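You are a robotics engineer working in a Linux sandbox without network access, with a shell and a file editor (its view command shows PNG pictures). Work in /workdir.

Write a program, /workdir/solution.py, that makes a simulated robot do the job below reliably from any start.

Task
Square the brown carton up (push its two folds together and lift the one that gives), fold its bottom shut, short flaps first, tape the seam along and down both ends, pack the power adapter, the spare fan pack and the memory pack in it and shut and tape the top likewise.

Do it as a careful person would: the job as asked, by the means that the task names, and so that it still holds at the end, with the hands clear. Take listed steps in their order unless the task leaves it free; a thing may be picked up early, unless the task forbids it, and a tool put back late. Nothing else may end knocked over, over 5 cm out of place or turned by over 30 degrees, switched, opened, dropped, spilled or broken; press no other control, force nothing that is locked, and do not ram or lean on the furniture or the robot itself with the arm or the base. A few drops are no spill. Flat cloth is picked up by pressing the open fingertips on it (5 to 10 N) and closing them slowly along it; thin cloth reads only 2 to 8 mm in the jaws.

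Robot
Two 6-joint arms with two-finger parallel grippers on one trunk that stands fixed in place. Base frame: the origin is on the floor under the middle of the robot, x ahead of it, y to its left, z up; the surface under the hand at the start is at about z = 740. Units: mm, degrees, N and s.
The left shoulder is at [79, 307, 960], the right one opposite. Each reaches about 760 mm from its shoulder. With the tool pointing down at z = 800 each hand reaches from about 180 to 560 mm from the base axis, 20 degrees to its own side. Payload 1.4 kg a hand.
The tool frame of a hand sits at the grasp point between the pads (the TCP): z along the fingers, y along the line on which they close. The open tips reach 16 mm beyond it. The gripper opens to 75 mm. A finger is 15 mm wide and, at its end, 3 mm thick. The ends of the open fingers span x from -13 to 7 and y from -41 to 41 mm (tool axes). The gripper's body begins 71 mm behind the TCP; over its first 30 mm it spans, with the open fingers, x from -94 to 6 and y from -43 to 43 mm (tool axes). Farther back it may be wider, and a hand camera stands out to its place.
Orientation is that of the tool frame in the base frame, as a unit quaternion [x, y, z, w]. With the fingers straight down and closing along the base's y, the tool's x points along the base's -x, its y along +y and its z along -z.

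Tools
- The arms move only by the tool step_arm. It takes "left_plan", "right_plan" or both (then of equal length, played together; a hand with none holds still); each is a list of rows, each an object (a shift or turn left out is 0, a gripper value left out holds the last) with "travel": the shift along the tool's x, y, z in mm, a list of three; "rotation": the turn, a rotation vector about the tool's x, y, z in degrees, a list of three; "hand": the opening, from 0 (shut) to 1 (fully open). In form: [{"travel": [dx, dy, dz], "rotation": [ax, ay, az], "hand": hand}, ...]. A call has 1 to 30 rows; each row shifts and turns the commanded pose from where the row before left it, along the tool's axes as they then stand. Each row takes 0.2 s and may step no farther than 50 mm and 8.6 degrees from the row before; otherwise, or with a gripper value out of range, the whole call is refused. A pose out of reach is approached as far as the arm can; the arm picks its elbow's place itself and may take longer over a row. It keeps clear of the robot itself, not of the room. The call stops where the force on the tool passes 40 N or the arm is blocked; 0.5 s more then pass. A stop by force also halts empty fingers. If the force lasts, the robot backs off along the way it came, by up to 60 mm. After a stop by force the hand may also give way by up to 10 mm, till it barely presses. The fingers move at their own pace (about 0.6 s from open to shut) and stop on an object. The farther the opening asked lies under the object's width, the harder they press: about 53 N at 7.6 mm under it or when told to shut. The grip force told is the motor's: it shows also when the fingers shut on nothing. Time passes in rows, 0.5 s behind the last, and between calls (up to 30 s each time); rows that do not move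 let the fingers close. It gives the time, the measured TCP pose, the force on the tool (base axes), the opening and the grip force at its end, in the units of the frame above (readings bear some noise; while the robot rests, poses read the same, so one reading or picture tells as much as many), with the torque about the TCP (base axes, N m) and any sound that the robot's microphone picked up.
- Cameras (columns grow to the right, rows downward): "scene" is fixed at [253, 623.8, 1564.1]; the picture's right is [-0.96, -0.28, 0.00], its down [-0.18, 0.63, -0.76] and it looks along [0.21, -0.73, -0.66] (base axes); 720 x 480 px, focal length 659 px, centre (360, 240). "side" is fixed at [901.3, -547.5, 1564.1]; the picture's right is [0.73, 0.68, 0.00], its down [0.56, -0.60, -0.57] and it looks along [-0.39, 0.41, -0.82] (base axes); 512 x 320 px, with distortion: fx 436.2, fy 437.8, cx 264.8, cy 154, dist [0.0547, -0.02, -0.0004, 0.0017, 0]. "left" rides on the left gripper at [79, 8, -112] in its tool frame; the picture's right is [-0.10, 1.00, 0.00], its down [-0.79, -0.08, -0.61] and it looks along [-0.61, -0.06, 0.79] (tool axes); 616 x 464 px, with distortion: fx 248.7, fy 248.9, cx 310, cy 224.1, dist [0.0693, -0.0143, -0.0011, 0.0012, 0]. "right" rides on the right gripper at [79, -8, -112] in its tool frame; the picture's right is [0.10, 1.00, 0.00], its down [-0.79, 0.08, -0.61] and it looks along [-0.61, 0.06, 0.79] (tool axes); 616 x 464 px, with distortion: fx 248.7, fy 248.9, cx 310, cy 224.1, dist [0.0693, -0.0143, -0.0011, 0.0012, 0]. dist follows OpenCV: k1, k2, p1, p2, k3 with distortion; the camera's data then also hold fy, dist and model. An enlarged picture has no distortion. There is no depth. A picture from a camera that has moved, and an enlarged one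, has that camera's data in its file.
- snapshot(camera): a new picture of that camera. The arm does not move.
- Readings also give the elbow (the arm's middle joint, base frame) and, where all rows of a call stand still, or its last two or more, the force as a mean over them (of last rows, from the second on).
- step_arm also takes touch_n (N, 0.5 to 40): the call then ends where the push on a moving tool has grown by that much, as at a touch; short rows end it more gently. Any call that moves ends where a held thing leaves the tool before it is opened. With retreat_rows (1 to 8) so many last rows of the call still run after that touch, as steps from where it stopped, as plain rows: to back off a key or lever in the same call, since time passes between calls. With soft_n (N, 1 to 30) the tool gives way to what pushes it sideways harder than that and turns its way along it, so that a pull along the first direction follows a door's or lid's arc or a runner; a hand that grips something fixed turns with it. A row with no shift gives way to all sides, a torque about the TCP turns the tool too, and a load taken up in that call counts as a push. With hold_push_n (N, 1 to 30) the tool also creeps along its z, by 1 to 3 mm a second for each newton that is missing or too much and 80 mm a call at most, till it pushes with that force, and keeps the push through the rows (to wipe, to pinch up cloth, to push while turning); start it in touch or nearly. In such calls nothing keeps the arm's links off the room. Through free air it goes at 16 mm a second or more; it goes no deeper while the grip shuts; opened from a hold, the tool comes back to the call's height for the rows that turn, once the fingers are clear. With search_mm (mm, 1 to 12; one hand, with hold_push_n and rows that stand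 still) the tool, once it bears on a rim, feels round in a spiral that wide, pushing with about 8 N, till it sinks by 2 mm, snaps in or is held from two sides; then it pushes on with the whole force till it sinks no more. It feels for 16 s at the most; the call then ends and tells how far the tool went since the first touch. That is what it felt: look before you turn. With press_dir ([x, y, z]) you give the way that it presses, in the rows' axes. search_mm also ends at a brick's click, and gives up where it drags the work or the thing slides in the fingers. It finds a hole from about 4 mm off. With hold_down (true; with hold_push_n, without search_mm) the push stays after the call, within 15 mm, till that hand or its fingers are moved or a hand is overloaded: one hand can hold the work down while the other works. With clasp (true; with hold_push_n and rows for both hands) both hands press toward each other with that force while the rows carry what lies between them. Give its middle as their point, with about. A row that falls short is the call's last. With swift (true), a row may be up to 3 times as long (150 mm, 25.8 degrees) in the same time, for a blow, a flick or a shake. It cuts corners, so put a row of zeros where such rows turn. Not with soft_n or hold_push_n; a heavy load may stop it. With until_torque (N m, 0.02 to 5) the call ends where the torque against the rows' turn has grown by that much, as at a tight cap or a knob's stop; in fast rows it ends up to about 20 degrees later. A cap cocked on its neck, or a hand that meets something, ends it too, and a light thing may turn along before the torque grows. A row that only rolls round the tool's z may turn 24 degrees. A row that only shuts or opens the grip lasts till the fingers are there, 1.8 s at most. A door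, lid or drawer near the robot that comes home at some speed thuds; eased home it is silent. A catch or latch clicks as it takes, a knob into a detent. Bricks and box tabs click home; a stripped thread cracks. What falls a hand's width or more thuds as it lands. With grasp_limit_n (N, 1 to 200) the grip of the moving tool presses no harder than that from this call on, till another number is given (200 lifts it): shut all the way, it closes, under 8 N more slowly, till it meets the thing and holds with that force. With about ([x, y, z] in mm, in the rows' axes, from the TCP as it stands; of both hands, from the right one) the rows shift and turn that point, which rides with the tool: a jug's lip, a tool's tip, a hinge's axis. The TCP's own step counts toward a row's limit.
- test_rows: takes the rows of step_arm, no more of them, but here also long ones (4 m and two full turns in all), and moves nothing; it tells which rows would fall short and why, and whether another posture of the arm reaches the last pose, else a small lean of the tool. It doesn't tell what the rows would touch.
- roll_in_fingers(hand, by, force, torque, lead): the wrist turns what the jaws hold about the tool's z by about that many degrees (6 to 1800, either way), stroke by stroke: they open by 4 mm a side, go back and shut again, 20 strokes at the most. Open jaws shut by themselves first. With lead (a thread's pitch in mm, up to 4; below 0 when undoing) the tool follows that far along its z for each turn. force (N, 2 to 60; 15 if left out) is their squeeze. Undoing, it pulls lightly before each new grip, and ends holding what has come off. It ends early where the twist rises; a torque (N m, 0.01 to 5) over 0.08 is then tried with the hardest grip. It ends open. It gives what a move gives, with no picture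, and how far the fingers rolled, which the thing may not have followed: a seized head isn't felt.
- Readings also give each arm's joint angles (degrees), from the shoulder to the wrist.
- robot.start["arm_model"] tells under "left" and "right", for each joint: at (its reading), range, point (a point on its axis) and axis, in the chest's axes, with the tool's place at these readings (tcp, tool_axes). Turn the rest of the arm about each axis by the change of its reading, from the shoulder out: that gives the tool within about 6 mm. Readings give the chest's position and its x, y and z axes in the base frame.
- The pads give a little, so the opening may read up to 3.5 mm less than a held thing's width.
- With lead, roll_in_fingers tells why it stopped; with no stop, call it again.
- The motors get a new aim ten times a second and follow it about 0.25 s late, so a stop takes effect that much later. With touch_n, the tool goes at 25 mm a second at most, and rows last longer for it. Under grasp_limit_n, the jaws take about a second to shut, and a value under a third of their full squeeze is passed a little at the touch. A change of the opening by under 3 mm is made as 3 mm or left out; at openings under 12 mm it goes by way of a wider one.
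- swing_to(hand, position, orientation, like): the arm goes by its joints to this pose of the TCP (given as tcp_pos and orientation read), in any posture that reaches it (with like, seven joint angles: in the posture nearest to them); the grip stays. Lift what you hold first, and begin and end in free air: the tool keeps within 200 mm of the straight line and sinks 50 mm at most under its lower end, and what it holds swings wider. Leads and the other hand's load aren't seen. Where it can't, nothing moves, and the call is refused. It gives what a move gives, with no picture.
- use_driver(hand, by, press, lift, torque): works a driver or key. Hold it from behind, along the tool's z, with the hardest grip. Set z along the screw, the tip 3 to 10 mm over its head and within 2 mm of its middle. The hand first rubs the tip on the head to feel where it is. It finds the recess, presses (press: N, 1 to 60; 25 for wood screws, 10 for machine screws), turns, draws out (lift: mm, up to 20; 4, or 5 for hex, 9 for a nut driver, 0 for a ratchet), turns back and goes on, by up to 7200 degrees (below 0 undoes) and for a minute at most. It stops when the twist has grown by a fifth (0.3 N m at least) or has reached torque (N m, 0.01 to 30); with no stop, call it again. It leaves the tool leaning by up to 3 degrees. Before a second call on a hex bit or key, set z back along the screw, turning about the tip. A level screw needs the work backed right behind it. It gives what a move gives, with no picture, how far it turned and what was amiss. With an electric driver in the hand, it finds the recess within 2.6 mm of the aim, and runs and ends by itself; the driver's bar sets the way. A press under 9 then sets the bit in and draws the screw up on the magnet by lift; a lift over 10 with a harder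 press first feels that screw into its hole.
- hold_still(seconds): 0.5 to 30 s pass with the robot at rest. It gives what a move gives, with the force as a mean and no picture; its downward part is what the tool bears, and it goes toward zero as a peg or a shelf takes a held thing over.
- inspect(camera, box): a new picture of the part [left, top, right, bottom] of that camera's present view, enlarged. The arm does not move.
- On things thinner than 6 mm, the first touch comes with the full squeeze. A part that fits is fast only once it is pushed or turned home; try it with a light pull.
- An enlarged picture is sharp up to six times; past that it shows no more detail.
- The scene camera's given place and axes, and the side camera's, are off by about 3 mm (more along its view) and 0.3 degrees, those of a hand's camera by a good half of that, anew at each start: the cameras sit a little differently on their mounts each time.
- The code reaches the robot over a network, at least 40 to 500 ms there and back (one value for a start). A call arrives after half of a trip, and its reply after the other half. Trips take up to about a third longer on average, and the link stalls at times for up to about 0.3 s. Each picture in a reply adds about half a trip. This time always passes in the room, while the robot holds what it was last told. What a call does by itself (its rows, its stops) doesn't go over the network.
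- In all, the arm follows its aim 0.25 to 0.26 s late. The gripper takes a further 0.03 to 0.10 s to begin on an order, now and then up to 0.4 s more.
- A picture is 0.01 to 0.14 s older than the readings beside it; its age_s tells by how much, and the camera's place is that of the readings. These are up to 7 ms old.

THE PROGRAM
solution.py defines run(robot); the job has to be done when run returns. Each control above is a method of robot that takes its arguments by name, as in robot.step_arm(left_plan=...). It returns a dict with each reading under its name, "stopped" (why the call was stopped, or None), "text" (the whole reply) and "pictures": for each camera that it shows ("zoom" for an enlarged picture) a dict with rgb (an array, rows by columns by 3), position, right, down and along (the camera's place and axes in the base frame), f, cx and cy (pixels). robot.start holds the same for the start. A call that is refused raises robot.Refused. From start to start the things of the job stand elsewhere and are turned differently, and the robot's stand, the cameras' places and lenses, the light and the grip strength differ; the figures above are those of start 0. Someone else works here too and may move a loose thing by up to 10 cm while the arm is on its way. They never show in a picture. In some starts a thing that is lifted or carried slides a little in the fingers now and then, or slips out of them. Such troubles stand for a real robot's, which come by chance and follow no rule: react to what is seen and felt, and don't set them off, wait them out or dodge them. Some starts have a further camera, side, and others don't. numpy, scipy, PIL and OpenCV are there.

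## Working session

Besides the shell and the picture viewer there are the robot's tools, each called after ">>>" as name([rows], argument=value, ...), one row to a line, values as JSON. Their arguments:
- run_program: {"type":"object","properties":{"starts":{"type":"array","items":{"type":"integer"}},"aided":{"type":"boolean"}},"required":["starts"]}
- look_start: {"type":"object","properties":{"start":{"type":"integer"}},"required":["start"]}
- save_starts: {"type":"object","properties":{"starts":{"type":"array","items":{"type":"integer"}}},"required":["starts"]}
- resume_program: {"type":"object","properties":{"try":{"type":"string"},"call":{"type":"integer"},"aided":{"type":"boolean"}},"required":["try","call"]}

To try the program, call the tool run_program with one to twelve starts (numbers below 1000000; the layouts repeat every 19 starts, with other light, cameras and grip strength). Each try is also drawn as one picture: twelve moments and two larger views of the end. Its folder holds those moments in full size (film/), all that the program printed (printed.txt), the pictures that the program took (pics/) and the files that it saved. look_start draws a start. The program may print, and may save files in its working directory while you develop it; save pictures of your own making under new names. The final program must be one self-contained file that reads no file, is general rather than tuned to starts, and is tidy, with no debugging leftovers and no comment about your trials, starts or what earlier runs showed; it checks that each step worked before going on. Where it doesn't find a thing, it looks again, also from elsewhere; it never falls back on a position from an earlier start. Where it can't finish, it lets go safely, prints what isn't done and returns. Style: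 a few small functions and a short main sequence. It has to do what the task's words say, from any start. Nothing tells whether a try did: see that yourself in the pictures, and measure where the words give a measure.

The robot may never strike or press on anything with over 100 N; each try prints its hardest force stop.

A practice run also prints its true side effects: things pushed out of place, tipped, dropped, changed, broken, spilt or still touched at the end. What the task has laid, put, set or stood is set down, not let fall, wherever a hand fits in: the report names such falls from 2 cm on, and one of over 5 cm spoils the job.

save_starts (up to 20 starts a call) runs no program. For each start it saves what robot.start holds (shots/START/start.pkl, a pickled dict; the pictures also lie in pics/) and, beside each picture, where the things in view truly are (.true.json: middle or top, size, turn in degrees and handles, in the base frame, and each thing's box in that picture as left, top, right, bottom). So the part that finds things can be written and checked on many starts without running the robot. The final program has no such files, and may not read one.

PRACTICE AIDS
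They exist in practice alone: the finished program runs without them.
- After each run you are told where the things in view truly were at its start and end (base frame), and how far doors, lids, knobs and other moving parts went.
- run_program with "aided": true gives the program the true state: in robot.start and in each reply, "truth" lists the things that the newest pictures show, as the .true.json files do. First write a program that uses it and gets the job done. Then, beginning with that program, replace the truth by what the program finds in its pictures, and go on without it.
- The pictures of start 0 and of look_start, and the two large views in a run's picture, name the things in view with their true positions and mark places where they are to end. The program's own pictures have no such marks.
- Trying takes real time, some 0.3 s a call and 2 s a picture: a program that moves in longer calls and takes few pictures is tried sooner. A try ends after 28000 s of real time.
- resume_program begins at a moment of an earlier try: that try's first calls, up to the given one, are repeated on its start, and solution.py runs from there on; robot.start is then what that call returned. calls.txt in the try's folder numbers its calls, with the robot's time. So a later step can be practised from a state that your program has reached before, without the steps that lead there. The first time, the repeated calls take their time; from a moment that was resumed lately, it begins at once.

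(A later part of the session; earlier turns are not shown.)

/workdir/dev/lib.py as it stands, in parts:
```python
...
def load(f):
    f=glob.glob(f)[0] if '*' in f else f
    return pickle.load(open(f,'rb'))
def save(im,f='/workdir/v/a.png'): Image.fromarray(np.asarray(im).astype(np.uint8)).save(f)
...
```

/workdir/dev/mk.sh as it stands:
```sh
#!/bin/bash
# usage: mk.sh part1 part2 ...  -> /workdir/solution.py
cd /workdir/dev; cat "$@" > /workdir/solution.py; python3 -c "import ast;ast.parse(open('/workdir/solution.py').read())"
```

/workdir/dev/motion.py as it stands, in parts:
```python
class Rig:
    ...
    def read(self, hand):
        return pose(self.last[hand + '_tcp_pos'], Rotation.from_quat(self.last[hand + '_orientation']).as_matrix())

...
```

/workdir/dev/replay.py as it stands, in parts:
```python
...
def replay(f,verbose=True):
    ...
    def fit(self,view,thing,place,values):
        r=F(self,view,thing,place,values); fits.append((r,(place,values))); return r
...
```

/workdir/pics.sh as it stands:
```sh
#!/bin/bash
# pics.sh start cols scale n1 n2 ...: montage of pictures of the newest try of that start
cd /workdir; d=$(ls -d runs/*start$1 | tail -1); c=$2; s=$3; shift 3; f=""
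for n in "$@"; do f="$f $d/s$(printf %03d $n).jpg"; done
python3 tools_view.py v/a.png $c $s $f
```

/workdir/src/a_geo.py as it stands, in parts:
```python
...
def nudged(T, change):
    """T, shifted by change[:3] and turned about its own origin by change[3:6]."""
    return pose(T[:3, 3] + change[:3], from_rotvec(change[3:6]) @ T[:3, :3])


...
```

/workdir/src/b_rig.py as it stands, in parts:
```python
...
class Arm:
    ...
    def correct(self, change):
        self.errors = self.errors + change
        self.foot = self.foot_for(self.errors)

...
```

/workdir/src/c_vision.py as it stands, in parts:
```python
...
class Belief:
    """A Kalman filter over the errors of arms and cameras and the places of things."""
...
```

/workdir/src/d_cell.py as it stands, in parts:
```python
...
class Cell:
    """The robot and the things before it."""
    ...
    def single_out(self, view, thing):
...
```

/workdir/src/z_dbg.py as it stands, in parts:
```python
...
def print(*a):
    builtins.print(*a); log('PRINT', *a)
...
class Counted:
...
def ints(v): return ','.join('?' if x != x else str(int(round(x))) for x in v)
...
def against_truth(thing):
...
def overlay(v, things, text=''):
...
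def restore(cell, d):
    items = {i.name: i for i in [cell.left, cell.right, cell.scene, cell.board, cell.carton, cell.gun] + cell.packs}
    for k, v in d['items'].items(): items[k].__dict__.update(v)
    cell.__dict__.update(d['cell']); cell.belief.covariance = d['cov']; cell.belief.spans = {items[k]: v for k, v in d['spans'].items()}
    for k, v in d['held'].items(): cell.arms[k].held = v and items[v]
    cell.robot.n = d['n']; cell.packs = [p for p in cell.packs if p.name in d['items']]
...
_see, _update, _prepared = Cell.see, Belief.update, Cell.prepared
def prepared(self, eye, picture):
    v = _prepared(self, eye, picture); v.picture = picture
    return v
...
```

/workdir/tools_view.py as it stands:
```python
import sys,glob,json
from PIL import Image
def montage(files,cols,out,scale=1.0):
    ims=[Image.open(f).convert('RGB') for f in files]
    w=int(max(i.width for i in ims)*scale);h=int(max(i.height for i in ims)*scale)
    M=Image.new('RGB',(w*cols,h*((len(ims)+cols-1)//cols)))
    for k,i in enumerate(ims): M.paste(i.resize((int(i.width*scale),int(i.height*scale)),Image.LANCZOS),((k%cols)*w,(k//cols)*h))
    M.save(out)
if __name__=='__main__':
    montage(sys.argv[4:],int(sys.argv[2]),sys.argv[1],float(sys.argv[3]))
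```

View /workdir/runs/096_start111/film.png

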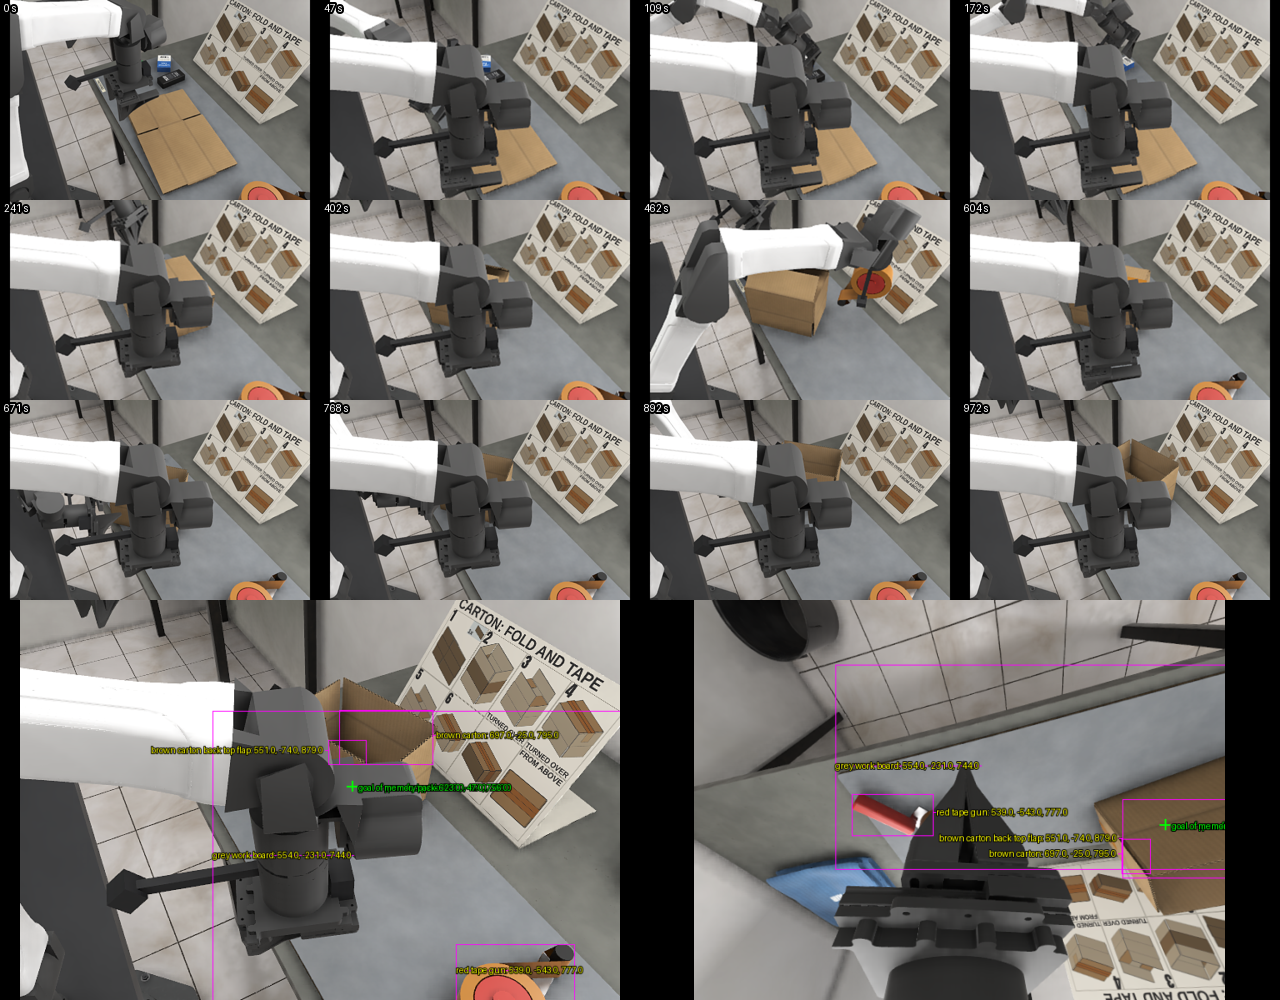

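```bash
cd /workdir && cat dev/replay.py; cat > dev/t37.py <<'EOF'
import sys; args=sys.argv[1:]; sys.argv=['x']
exec(open('/workdir/dev/replay.py').read().split("if __name__")[0])
_bf=Belief.best_fits
def bf(self,view,thing,guesses):
    for g in guesses:
        f=self.fit(view,thing,*g); print('   ','lie' if abs(g[0][2,2])<.5 else 'std',ints(g[0][:3,3]),'->',ints(nudged(g[0],f.change)[:3,3]),ints(f.change[3:]),f'{f.share:.2f}/{f.count} {f.share**3*f.count:.0f}')
    print(); return _bf(self,view,thing,guesses)
Belief.best_fits=bf
for f in args:
    d=load(f); st=d['state']; c=Cell(Counted(type('R',(),dict(start=st['cell']['last'],Refused=None)))); restore(c,st)
    eye={'scene':c.scene,**c.arms}[d['eye']]; v=c.prepared(eye,d['picture']); print(f,_see(c,v,c.carton,*d['args'],**d['options']),against_truth(c.carton))
EOF
python3 dev/t37.py runs/096_start111/s095.pkl; ./pics.sh 111 3 0.7 94 95 97
```

```text
"""replay.py RUN n1 n2 ...: redo logged looks offline"""
import sys,os
exec(open('/workdir/dev/lib.py').read())
os.chdir('/tmp'); _ov=overlay
src=open('/workdir/src/z_dbg.py').read(); exec(src[:src.index('_see, _update')]); print=builtins.print
def replay(f,verbose=True):
    d=load(f); st=d['state']; c=Cell(Counted(type('R',(),dict(start=st['cell']['last'],Refused=None)))); restore(c,st)
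    t={i.name:i for i in [c.board,c.carton,c.gun]+c.packs}[d['thing']]; eye=c.scene if d['eye']=='scene' else c.arms[d['eye']]
    v=c.prepared(eye,d['picture']); fits=[]; F=Belief.fit
    def fit(self,view,thing,place,values):
        r=F(self,view,thing,place,values); fits.append((r,(place,values))); return r
    Belief.fit=fit; r=c.see(v,t,*d['args'],**d['options']); Belief.fit=F
    if verbose: print(f[-8:-4],t.name,[(round(a.share,2),a.count) for a,_ in fits],round(r,1),against_truth(t))
    if r>1e9 and fits:
        a,p=max(fits,key=lambda p:p[0].share*p[0].count); t.place,t.values=p; t.correct(a.change)
    return c,v,t,r
if __name__=='__main__':
    ims=[]
    for n in sys.argv[2:]:
        c,v,t,r=replay(glob.glob(f'/workdir/runs/{sys.argv[1]}*/s{int(n):03d}.pkl')[0])
        ims+=[overlay(v,[t],n),np.uint8(255*t.colours(v)[0]*(0.5+0.5*v.free))[...,None].repeat(3,2)]
    sheet(ims,4 if len(ims)>2 else 2,0.75 if len(ims)>2 else 1.2)Traceback (most recent call last):
  File "/workdir/dev/t37.py", line 10, in <module>
    d=load(f); st=d['state']; c=Cell(Counted(type('R',(),dict(start=st['cell']['last'],Refused=None)))); restore(c,st)
  File "<string>", line 8, in load
FileNotFoundError: [Errno 2] No such file or directory: 'runs/096_start111/s095.pkl'
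```

View /workdir/v/a.png

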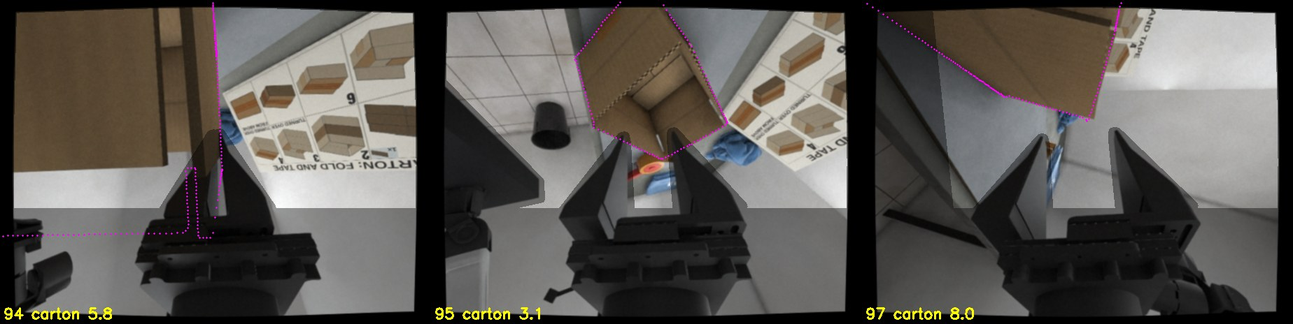

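```bash
cd /workdir && python3 dev/t37.py /workdir/runs/096_start111/s095.pkl; python3 dev/replay.py 096_start111 95 101
```

```text
s095 carton [(np.float64(0.74), 100), (np.float64(0.88), 120), (np.float64(0.86), 116), (np.float64(0.75), 100), (np.float64(0.74), 98), (np.float64(0.73), 99), (np.float64(0.65), 85), (np.float64(0.82), 113), (np.float64(0.79), 107), (np.float64(0.86), 116), (np.float64(0.85), 116)] 3.1 err 31,15,31,0 T -2,0,0,1,0 E 7,3,2,1,1
s101 carton [(np.float64(0.72), 104)] 2.9 err 33,24,33,0 T -2,0,0,1,0 E 6,4,0,2,1Traceback (most recent call last):
  File "/workdir/dev/t37.py", line 11, in <module>
    eye={'scene':c.scene,**c.arms}[d['eye']]; v=c.prepared(eye,d['picture']); print(f,_see(c,v,c.carton,*d['args'],**d['options']),against_truth(c.carton))
                                                                                      ^^^^
NameError: name '_see' is not defined
```

View /workdir/v/a.png

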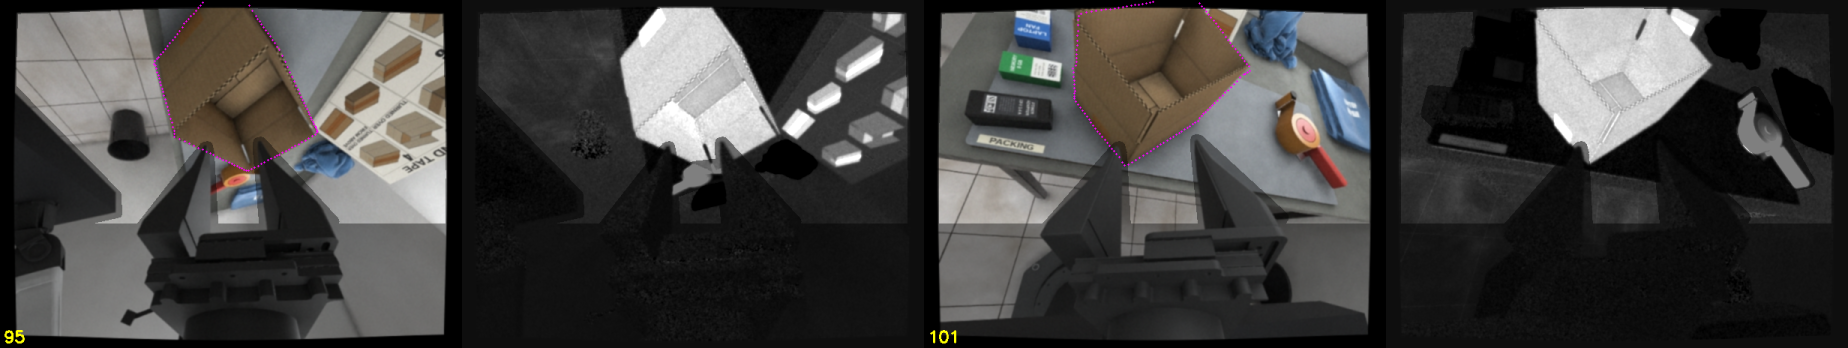

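```bash
cd /workdir && cat > dev/t37.py <<'EOF'
import sys; args=sys.argv[1:]; sys.argv=['x']
exec(open('/workdir/dev/replay.py').read().split("if __name__")[0])
ims=[]
for f in args:
    d=load('/workdir/runs/'+f); st=d['state']; c=Cell(Counted(type('R',(),dict(start=st['cell']['last'],Refused=None)))); restore(c,st)
    eye={'scene':c.scene,**c.arms}[d['eye']]; v=c.prepared(eye,d['picture']); C=c.carton; c.single_out(v,C)
    for g in [(C.place,C.values)]+C.guesses:
        fit=c.belief.fit(v,C,*g); print('   ','lie' if abs(g[0][2,2])<.5 else 'std',ints(g[0][:3,3]),'->',ints(nudged(g[0],fit.change)[:3,3]),ints(fit.change[3:]),ints(g[1]),f'{fit.share:.2f}/{fit.count} {fit.share**3*fit.count:.0f}')
        C.place,C.values=g; C.correct(fit.change); print(against_truth(C))
        ims.append(cv2.resize(overlay(v,[C])[:300,130:530],None,fx=2,fy=2))
save(np.hstack(ims[:3]))
EOF
python3 dev/t37.py 096_start111/s095.pkl
```

```text
    std 486,-83,795 -> 487,-91,794 0,0,-2,-5,1,-2,2,-1,0,0,0,-1 0,-1,2,1,0,90,90,90,90 0.74/100 41
err -1,-6,-1,-3 T -2,0,0,1,0 E -5,1,0,2,0
    lie 486,-83,826 -> 519,-70,827 0,0,1,7,5,0,0,1,0,0,1,0 0,-1,2,1,0,90,90,90,90 0.88/120 82
err 31,15,32,0 T -2,0,0,1,0 E 7,4,2,1,2
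```

View /workdir/v/a.png

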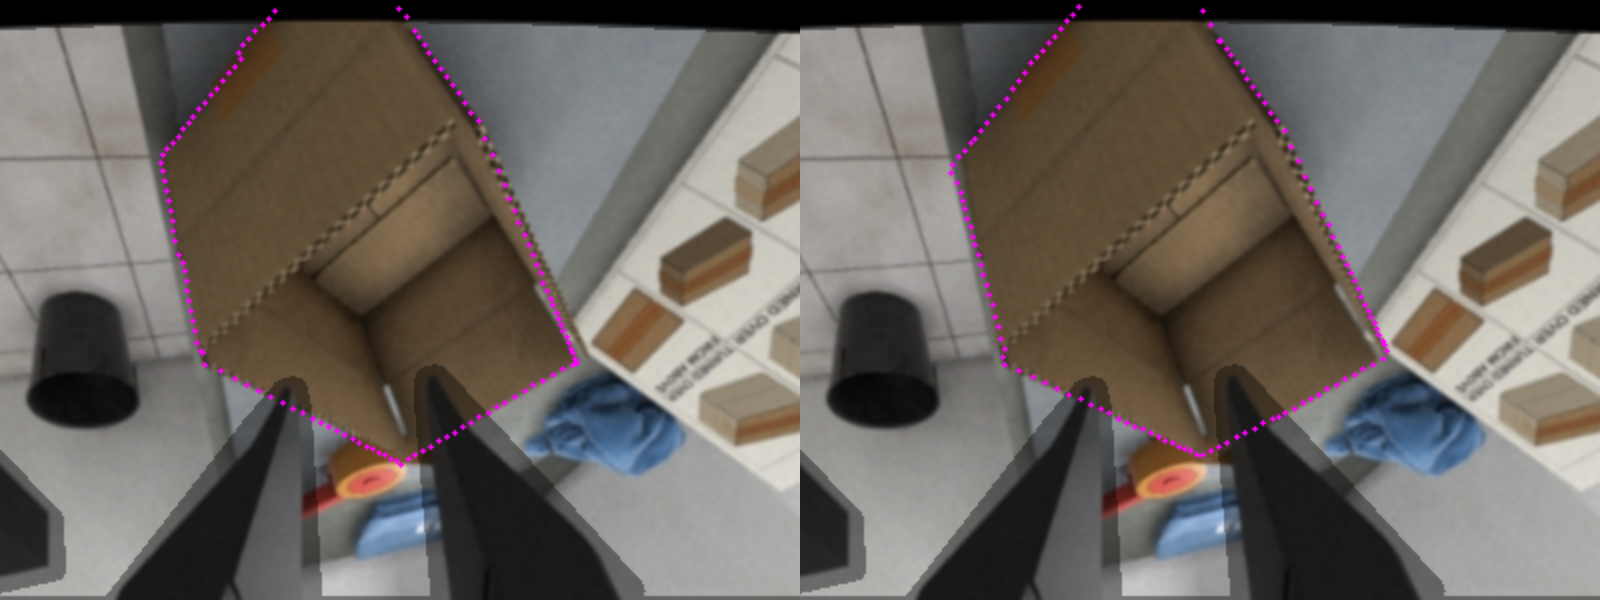

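```bash
cd /workdir && ls && ls src dev && wc -l src/* && cat mk.sh rep.sh log.sh pics.sh
```

```text
dev
ed.py
last.sh
log.sh
mk.sh
pics
pics.sh
rep.sh
rr.sh
runs
shots
solution.py
src
start0
tools_view.py
v
dev:
an.py
body.py
cam.py
cart.py
core.py
crop.py
dbg.py
dry.py
e1.py
e10.py
e11.py
e12.py
e13.py
e14.py
e15.py
e16.py
e17.py
e18.py
e19.py
e2.py
e20.py
e21.py
e22.py
e23.py
e24.py
e25.py
e26.py
e27.py
e28.py
e29.py
e3.py
e30.py
e31.py
e32.py
e33.py
e34.py
e35.py
e4.py
e5.py
e6.py
e7.py
e8.py
e9.py
fake.py
fitgun.py
geom.py
gunx.py
layouts.py
lib.py
mk.sh
motion.py
plan.py
replay.py
src_bak_072
src_bak_094
t.py
t10.py
t11.py
t12.py
t13.py
t14.py
t15.py
t16.py
t17.py
t18.py
t19.py
t2.py
t20.py
t21.py
t22.py
t23.py
t24.py
t25.py
t26.py
t27.py
t28.py
t29.py
t3.py
t30.py
t31.py
t32.py
t33.py
t34.py
t35.py
t36.py
t37.py
t4.py
t5.py
t6.py
t7.py
t8.py
t9.py
t_ik.py
vis.py
x1.py
x2.py
x3.py
x3a.py
x4.py
x5.py

src:
a_geo.py
b_rig.py
c_vision.py
d_cell.py
e_look.py
f_square.py
f_turn.py
g_flaps.py
h_pack.py
i_tape.py
j_main.py
z_dbg.py
  212 src/a_geo.py
  219 src/b_rig.py
  390 src/c_vision.py
  135 src/d_cell.py
  157 src/e_look.py
  136 src/f_square.py
   69 src/f_turn.py
  140 src/g_flaps.py
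  205 src/h_pack.py
  202 src/i_tape.py
   57 src/j_main.py
  146 src/z_dbg.py
 2068 total
#!/bin/bash
# mk.sh [extra.py]: final program, or with the debug part and an extra file
cd /workdir/src; cat [a-x]_*.py > /workdir/solution.py
if [ -n "$1" ]; then cat z_dbg.py /workdir/dev/$1 >> /workdir/solution.py; fi
python3 -c "import ast;ast.parse(open('/workdir/solution.py').read())"
#!/bin/bash
# rep.sh [run]: short report of all tries of a run
cd /workdir; r=${1:-$(ls runs | tail -1 | cut -d_ -f1)}
for d in runs/${r}_start*; do echo "== ${d#runs/} $(grep CHECKPOINT $d/log.txt | tail -1) | $(grep STATE $d/log.txt | tail -1)"
grep -E "TROUBLE|MOVED|Error|CHECKPOINT" $d/log.txt | awk '/CHECKPOINT/{c=$2;next}{print "   after " c ": " $0}' | cut -c1-190 | uniq -c | head -${N:-5}; done
#!/bin/bash
# log.sh [start]: log of the newest try (of that start)
cd /workdir; cat $(ls -d runs/*start${1:-*} | tail -1)/log.txt
#!/bin/bash
# pics.sh start cols scale n1 n2 ...: montage of pictures of the newest try of that start
cd /workdir; d=$(ls -d runs/*start$1 | tail -1); c=$2; s=$3; shift 3; f=""
for n in "$@"; do f="$f $d/s$(printf %03d $n).jpg"; done
python3 tools_view.py v/a.png $c $s $f
```

```bash
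cd /workdir && cat src/a_geo.py src/b_rig.py
```

```text
"""Squares a flat carton up, shuts and tapes its bottom, packs three things in it, and shuts and tapes its top.

Lengths are in mm, angles in degrees, forces in N. A pose is a 4 x 4 matrix in the base frame.
The carton's frame has X along the seam toward the robot's left, Y toward the front wall and Z toward the flaps in work.
"""
import collections
import contextlib
import heapq
import itertools
import math
import re

import cv2
import numpy as np
from scipy.spatial.distance import cdist
from scipy.spatial.transform import Rotation


class Trouble(Exception):
    """A step did not work."""


# ---------------------------------------------------------------- geometry

X, Y, Z = np.eye(3)
CORNERS = np.array(list(itertools.product((-1.0, 1.0), repeat=3)))


def sin(degrees):
    return np.sin(np.radians(degrees))


def cos(degrees):
    return np.cos(np.radians(degrees))


def angle(y, x):
    return np.degrees(np.arctan2(y, x))


def unit(v):
    return np.asarray(v, float) / np.linalg.norm(v)


def rot(axis, degrees):
    """Rotation about an axis; a stack of them for an array of angles."""
    K = np.cross(np.eye(3), unit(axis))
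    a = np.asarray(degrees, float)[..., None, None]
    return np.eye(3) + sin(a) * K + (1 - cos(a)) * (K @ K)


def rotvec(R):
    return Rotation.from_matrix(R).as_rotvec(degrees=True)


def from_rotvec(v):
    return Rotation.from_rotvec(np.array(v, float), degrees=True).as_matrix()


def pose(p=(0, 0, 0), R=np.eye(3)):
    T = np.zeros(np.broadcast_shapes(np.shape(p)[:-1], R.shape[:-2]) + (4, 4))
    T[..., :3, :3], T[..., :3, 3], T[..., 3, 3] = R, p, 1
    return T


def flat_pose(x, y, z, yaw):
    return pose(np.stack(np.broadcast_arrays(x, y, z), -1), rot(Z, yaw))


def heading(T):
    return angle(T[1, 0], T[0, 0])


def raised(T, height):
    return pose((0, 0, height)) @ T


def backed(T, distance):
    """A tool pose, drawn back along the fingers."""
    return T @ pose((0, 0, -distance))


def inv(T):
    return np.linalg.inv(T)


def apply(T, points):
    points = np.asarray(points, float)
    if points.ndim == 1:
        return T[..., :3, :3] @ points + T[..., :3, 3]
    return points @ np.swapaxes(T[..., :3, :3], -1, -2) + T[..., None, :3, 3]


def between(A, B, t):
    return pose(A[:3, 3] + t * (B[:3, 3] - A[:3, 3]), A[:3, :3] @ from_rotvec(t * rotvec(A[:3, :3].T @ B[:3, :3])))


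def nudged(T, change):
    """T, shifted by change[:3] and turned about its own origin by change[3:6]."""
    return pose(T[:3, 3] + change[:3], from_rotvec(change[3:6]) @ T[:3, :3])


def nudge_between(A, B):
    return np.r_[B[:3, 3] - A[:3, 3], rotvec(B[:3, :3] @ A[:3, :3].T)]


def aim(z, x):
    """Tool axes with the fingers along z and the camera's side as near to x as may be."""
    z = unit(z)
    x = unit(np.asarray(x, float) - z * np.dot(x, z))
    return np.column_stack([x, np.cross(z, x), z])


def tip_at(p, R):
    """Tool pose that puts the finger tips at p."""
    return backed(pose(p, R), 16)


def block(low, high):
    return np.where(CORNERS < 0, low, high).astype(float)


def drum(x, y, radius, low, high, sides=24):
    a = np.arange(sides) * 360 / sides
    return np.array([(x + radius * cos(b), y + radius * sin(b), z) for b in a for z in (low, high)])


def box_around(T, points):
    """The box with the axes of T that holds these points of T's frame: its pose and half its size."""
    low, high = np.min(points, 0), np.max(points, 0)
    return T @ pose((low + high) / 2), (high - low) / 2


def box_gap(points, box):
    """Distance of points from a box, below zero inside it."""
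    d = np.abs(apply(inv(box[0]), points)) - box[1]
    return np.linalg.norm(np.maximum(d, 0), axis=-1) + np.minimum(d.max(-1), 0)


# ---------------------------------------------------------------- the arms

SIDE = {'left': 1.0, 'right': -1.0}
OTHER = {'left': 'right', 'right': 'left'}
LIMITS = np.array([[-148, 173], [-88, 118], [24, 175], [-88, 88], [2, 178], [-118, 118]], float)
STIFFNESS = np.array([80e3, 80e3, 80e3, 10e3, 10e3, 10e3])
LEVERS = np.array([7, 7, 6, 4, 3, 2])
NUDGES = np.array(list(itertools.product(range(-60, 61, 5), range(-60, 61, 5), range(-60, 61, 10))))
DOWN = aim(-Z, -X)
BEAM = block((-130, -480, 780), (160, 480, 850))
POLE = block((-110, -45, 780), (-15, 45, 1700))


def mount(hand):
    return np.array([60, 300 * SIDE[hand], 960])


def link_frames(hand, q):
    """Frames of the arm's links, from the shoulder to the tool, at joint angles q."""
    s, q = -SIDE[hand], np.moveaxis(q, -1, 0)
    T, frames = pose(mount(hand), rot(Z, s * q[0])), []
    for shift, axis, turn in (((20, 0, 0), Y, q[1]), ((0, 0, 264), Y, q[2]), ((-60, 0, 245), Y, q[3]),
                              ((0, 0, 74), X, s * (q[4] - 90)), ((0, 0, 35.3), Z, s * q[5]), ((44, 0, 131), Z, 0)):
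        T = T @ pose(shift, rot(axis, turn))
        frames.append(T)
    return frames


def joints_for(hand, T):
    """Elbow-up joint angles for tool poses. Beyond the arm's length the elbow's angle falls below its limit."""
    s = -SIDE[hand]
    w = np.moveaxis(apply(T, (-44, 0, -166.3)) - mount(hand), -1, 0)
    yaw = angle(w[1], w[0])
    R = rot(Z, -yaw) @ T[..., :3, :3]
    swing = -np.degrees(np.arcsin(np.clip(R[..., 1, 2], -1, 1)))
    pitch = (angle(R[..., 0, 2], R[..., 2, 2]) + 45) % 360 - 45
    r, z = np.hypot(w[0], w[1]) - 20 - 74 * sin(pitch), w[2] - 74 * cos(pitch)
    upper, fore = 264.0, math.hypot(60, 245)
    reach = (r * r + z * z - upper ** 2 - fore ** 2) / (2 * upper * fore)
    bend = np.degrees(np.arccos(np.clip(reach, -1, 1))) - 100 * np.maximum(reach - 1, 0)
    shoulder = angle(r, z) - angle(fore * sin(bend), upper + fore * cos(bend))
    elbow = bend + angle(60, 245)
    return np.stack([s * yaw, shoulder, elbow, pitch - shoulder - elbow, s * swing + 90, s * angle(R[..., 1, 0], R[..., 1, 1])], -1)


def joint_margin(q):
    return np.minimum(q - LIMITS[:, 0], LIMITS[:, 1] - q).min(-1)


def joint_torques(hand, q, point, force, torque=0.0):
    """Torques (N mm) at the joints from a force at a point of the tool."""
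    s, f = -SIDE[hand], link_frames(hand, q)
    axes = [s * Z, f[0][:3, 1], f[1][:3, 1], f[2][:3, 1], s * f[3][:3, 0], s * f[4][:3, 2]]
    origins = [mount(hand)] + [T[:3, 3] for T in f[:5]]
    return np.array([a @ (np.cross(point - o, force) + torque) for a, o in zip(axes, origins)])


def hand_parts(hand, width):
    """Corners of the convex parts of a hand in its tool frame: the fingers, the body and the camera."""
    w = width / 2
    finger = np.array([(-4, w, 16), (4, w, 16), (-4, w + 3, 16), (4, w + 3, 16), (-16, w, -5), (-16, w + 6, -5), (6, w + 8, -5),
                       (-45, w + 8, -30), (6, w + 15, -30), (-84, w, -64), (-84, w + 12, -64), (6, w, -64), (6, w + 26, -62)])
    camera = np.array([79, 8 * SIDE[hand], -112]) + 17 * CORNERS
    return [finger, finger * (1, -1, 1), block((-94, -48, -101), (6, 48, -66)), camera]


def arm_balls(hand, q, width, load=np.zeros((0, 3))):
    """Middles and radii of balls that cover the arm from the elbow on, with what the hand holds."""
    f = link_frames(hand, q)
    skin = np.vstack(hand_parts(hand, width) + [load, [(-44, y, z) for y in (-48, 48) for z in (-66, -101)], [(-94, 0, -85), (35, 0, -120)]])
    groups = ((f[5], skin, 0), (f[5], [(-44, 0, -125), (-44, 0, -165)], 38), (f[2], [(0, 0, 74), (0, 0, 37), (0, 0, 0)], 48),
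              (f[1], [(-60, 0, z) for z in range(0, 220, 50)], 42))
    return np.concatenate([apply(T, p) for T, p, _ in groups], -2), np.concatenate([[r] * len(p) for _, p, r in groups])


# ---------------------------------------------------------------- moving

class Arm:
    """One arm. Its poses are true ones: the errors of its readings, as far as the pictures have shown them, are taken off.

    The errors are the offsets of its joints (6), the lean (2) and shift (3) of its foot, and the seat of its camera (6)."""

    SPREAD = (0.6, 0.7, 0.6, 2.5, 1.2, 2.5, 0.4, 0.5, 3, 3, 3, 1.5, 1.5, 1.5, 0.2, 0.2, 0.2)
    PLAY = np.r_[0.15, 0.15, 0.15, 0.3, 0.3, 0.6, np.zeros(11)]

    def __init__(self, cell, name):
        self.cell, self.name = cell, name
        self.errors = np.r_[0, 1.0, 0.4, 0, 0, 0, 0, -1.1, np.zeros(9)]
        self.foot = self.foot_for(self.errors)
        self.held, self.hold, self.source, self.pressing = None, None, None, False
        self.was_told(self.reading)

    def foot_for(self, errors):
        home, lean = pose((340, 280 * SIDE[self.name], 960), DOWN), pose(R=from_rotvec((errors[6], errors[7], 0)))
        bent = lean @ link_frames(self.name, joints_for(self.name, home) + errors[:6])[-1]
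        return pose(errors[8:11] + home[:3, 3] - bent[:3, 3]) @ lean

    def correct(self, change):
        self.errors = self.errors + change
        self.foot = self.foot_for(self.errors)

    def camera(self, given, errors):
        """True pose of the hand's camera, from the one given with its picture."""
        tool = self.foot_for(errors) @ link_frames(self.name, self.q + errors[:6])[-1]
        return tool @ nudged(inv(self.reading) @ given, errors[11:])

    def joints(self, T):
        return joints_for(self.name, inv(self.foot) @ T) - self.errors[:6]

    def tool(self, q):
        return self.foot @ link_frames(self.name, q + self.errors[:6])[-1]

    @property
    def reading(self):
        last = self.cell.last
        return pose(last[self.name + '_tcp_pos'], Rotation.from_quat(last[self.name + '_orientation']).as_matrix())

    @property
    def q(self):
        return joints_for(self.name, self.reading)

    @property
    def place(self):
        return self.tool(self.q)

    @property
    def aim(self):
        return self.tool(self.order)

    @property
    def tip(self):
        return apply(self.place, (0, 0, 16))

    @property
    def width(self):
        return self.cell.last[self.name + '_gripper_width']

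    @property
    def force(self):
        return np.array(self.cell.last[self.name + '_wrist_force'])

    @property
    def other(self):
        return self.cell.arms[OTHER[self.name]]

    def give(self, q, force, point):
        """How far the soft joints give way to a force at a point of the tool."""
        at = apply(link_frames(self.name, q)[-1], point)
        return np.degrees(joint_torques(self.name, q, at, np.asarray(force, float)) / STIFFNESS)

    def sag(self, q):
        if self.held is None:
            return np.zeros(6)
        return self.give(q, -self.held.weight * Z, apply(inv(self.hold), self.held.middle))

    def pushing(self, T, force, point=(0, 0, 0)):
        """The aim with which the tool, held up at T, pushes with this force."""
        q = self.joints(T)
        return self.tool(q + self.give(q, force, point))

    def was_told(self, T):
        """Note the aim that the robot has for this arm, in terms of its readings."""
        q = joints_for(self.name, T)
        self.sent, self.order = T, q + self.sag(q)

    def aims(self, path):
        """The poses to tell the robot for a path of joint angles, beginning with the one that it has."""
        return np.array([self.sent] + [link_frames(self.name, q - self.sag(q))[-1] for q in path])

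    def move(self, *poses, width=None, **options):
        self.cell.move({self: poses}, widths={self: width}, **options)

    def stay(self, rows=3, width=None, **options):
        self.cell.play({self: np.tile(self.order, (rows, 1))}, {self: width}, **options)

    def go(self, T, width=None):
        """Go to T by a free way."""
        self.cell.play({self: paced(self, route(self, self.joints(T)))}, {self: width})

    def anchor(self):
        """Tell the robot the noted aim outright. As rows only tell steps, an error in that aim would last and grow with the way."""
        robot = self.cell.robot
        with contextlib.suppress(robot.Refused):
            self.cell.last = robot.swing_to(hand=self.name, position=self.sent[:3, 3].tolist(), like=self.cell.last[self.name + '_joint angles'],
                                            orientation=Rotation.from_matrix(self.sent[:3, :3]).as_quat().tolist())

    def hold_down(self, force):
        self.pressing = True
        self.stay(15, hold_push_n=force, press_dir=(self.reading[:3, :3].T @ -Z).tolist(), hold_down=True)

    def lift_off(self, *poses):
        """Leave a hold_down. The robot has shifted the aim by itself; the force tells by how much."""
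        wrench = np.r_[self.force, 1000 * np.array(self.cell.last[self.name + '_torque'])]
        bend = np.degrees(joint_torques(self.name, self.q, self.reading[:3, 3], wrench[:3], wrench[3:]) / STIFFNESS)
        self.was_told(link_frames(self.name, self.q - bend)[-1])
        self.pressing = False
        self.move(*poses)
        self.was_told(self.reading)

    def carry(self, thing, hold=None):
        """Take up a load, or none. What the robot was told stays as it is, so that the next move eases the weight on or off."""
        self.held, self.hold = thing, hold
        self.was_told(self.sent)

    def lose_hold(self):
        """What the hand held has slipped out. It is believed to lie below, till it is looked for."""
        thing = self.held
        thing.fall(self.place @ inv(self.hold))
        thing.fallen = True
        self.carry(None)
        raise Trouble(f'the {thing.name} slipped out of the {self.name} hand')

    def balls(self, q, width=None):
        load = np.zeros((0, 3)) if self.held is None else apply(inv(self.hold), self.held.skin())
        middles, radii = arm_balls(self.name, q + self.errors[:6], self.width if width is None else width, load)
        return apply(self.foot, middles), radii

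    def clearance(self, q, width=None, boxes=None):
        """Least distance from things, from the other arm and from its own upper arm, at these joint angles."""
        middles, radii = self.balls(q, width)
        others, their_radii = self.other.balls(self.other.q)
        gaps = [box_gap(middles, box) for box in (self.cell.obstacles() if boxes is None else boxes)]
        gaps.append((cdist(middles.reshape(-1, 3), others) - their_radii - 15).min(1).reshape(middles.shape[:-1]))
        for name, angles, top, radius in ((self.name, q, 150, 52), (self.other.name, self.other.q, 250, 72)):
            upper = apply(link_frames(name, angles)[0], [(0, 0, z) for z in range(-50, top + 1, 50)])
            gaps.append(np.linalg.norm(middles[..., None, :] - upper[..., None, :, :], axis=-1).min(-1) - radius)
        return (np.min(gaps, 0) - radii).min(-1)

    def eased(self, T, point=(0, 0, 16), margin=12.0):
        """T, turned about a point of the tool as little as the reach asks."""
        if joint_margin(self.joints(T)) >= margin:
            return T
        choices = pose(apply(T, point), from_rotvec(NUDGES) @ T[:3, :3]) @ pose(-np.asarray(point, float))
        return choices[np.argmin(np.linalg.norm(NUDGES, axis=1) + 10 * np.maximum(margin - joint_margin(self.joints(choices)), 0))]


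def route(arm, goal):
    """Corners of a way through the joint angles that keeps clear of things; an A* search that tests its edges late."""
    ends = np.array([arm.order, goal])
    lifted = [backed(raised(T, up), back) for T in arm.tool(ends) for up, back in ((60, 0), (130, 0), (0, 70), (70, 70))]
    dice = arm.cell.dice
    spots = ends[0] + dice.random((500, 1)) * (goal - ends[0]) + dice.normal(size=(500, 6)) * (20, 25, 30, 30, 25, 30)
    spots = np.vstack([arm.joints(np.array(lifted)), spots])
    spots = spots[joint_margin(spots) > 3]
    boxes = arm.cell.obstacles()
    spots = np.vstack([ends, spots[arm.clearance(spots, boxes=boxes) > 30][:70]])
    length, end_gaps = cdist(spots * LEVERS, spots * LEVERS), arm.clearance(ends, boxes=boxes)

    def lack(a, b):
        q = np.linspace(spots[a], spots[b], int(length[a, b] / 15) + 2)
        needed = np.minimum(28, (end_gaps - 2 + 0.15 * cdist(q * LEVERS, ends * LEVERS)).min(1))
        return np.maximum(needed - arm.clearance(q, boxes=boxes), 0).max()

    queue, done = [(0.0, 0.0, (0,), True)], set()
    while True:
        _, cost, way, tested = heapq.heappop(queue)
        if way[-1] in done:
            continue
        if not tested:
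            cost += 40 * lack(*way[-2:])
            heapq.heappush(queue, (cost + length[way[-1], 1], cost, way, True))
        elif way[-1] != 1:
            done.add(way[-1])
            for k, leg in enumerate(length[way[-1]] + 20):
                heapq.heappush(queue, (cost + leg + length[k, 1], cost + leg, way + (k,), False))
        elif max(map(lack, way, way[1:])) > 20:
            raise Trouble(f'the {arm.name} hand has no free way')
        else:
            return spots[list(way)]


def paced(arm, corners):
    """Joint angles, row by row, along a way, with a short halt at each corner."""
    path = []
    for a, b in zip(corners, corners[1:]):
        share = np.linspace(0, 1, 40)
        T = arm.tool(a + share[:, None] * (b - a))
        rows = np.r_[0, np.cumsum(rows_between(T[:-1], T[1:], *((32, 7) if arm.held is None else (20, 4.5))))]
        path += [a + s * (b - a) for s in np.interp(np.linspace(0, rows[-1], int(rows[-1]) + 2)[1:], rows, share)] + [b]


def rows_between(A, B, step, turn):
    gap = inv(A) @ B
    return np.maximum(np.linalg.norm(gap[..., :3, 3], axis=-1) / step, np.linalg.norm(rotvec(gap[..., :3, :3]), axis=-1) / turn)


def plan_for(aims, width):
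    rows = [{'travel': step[:3, 3].tolist(), 'rotation': rotvec(step[:3, :3]).tolist()} for step in inv(aims[:-1]) @ aims[1:]]
    if width is not None:
        rows[0]['hand'] = float(np.clip(width / 75, 0, 1))
    return rows
```

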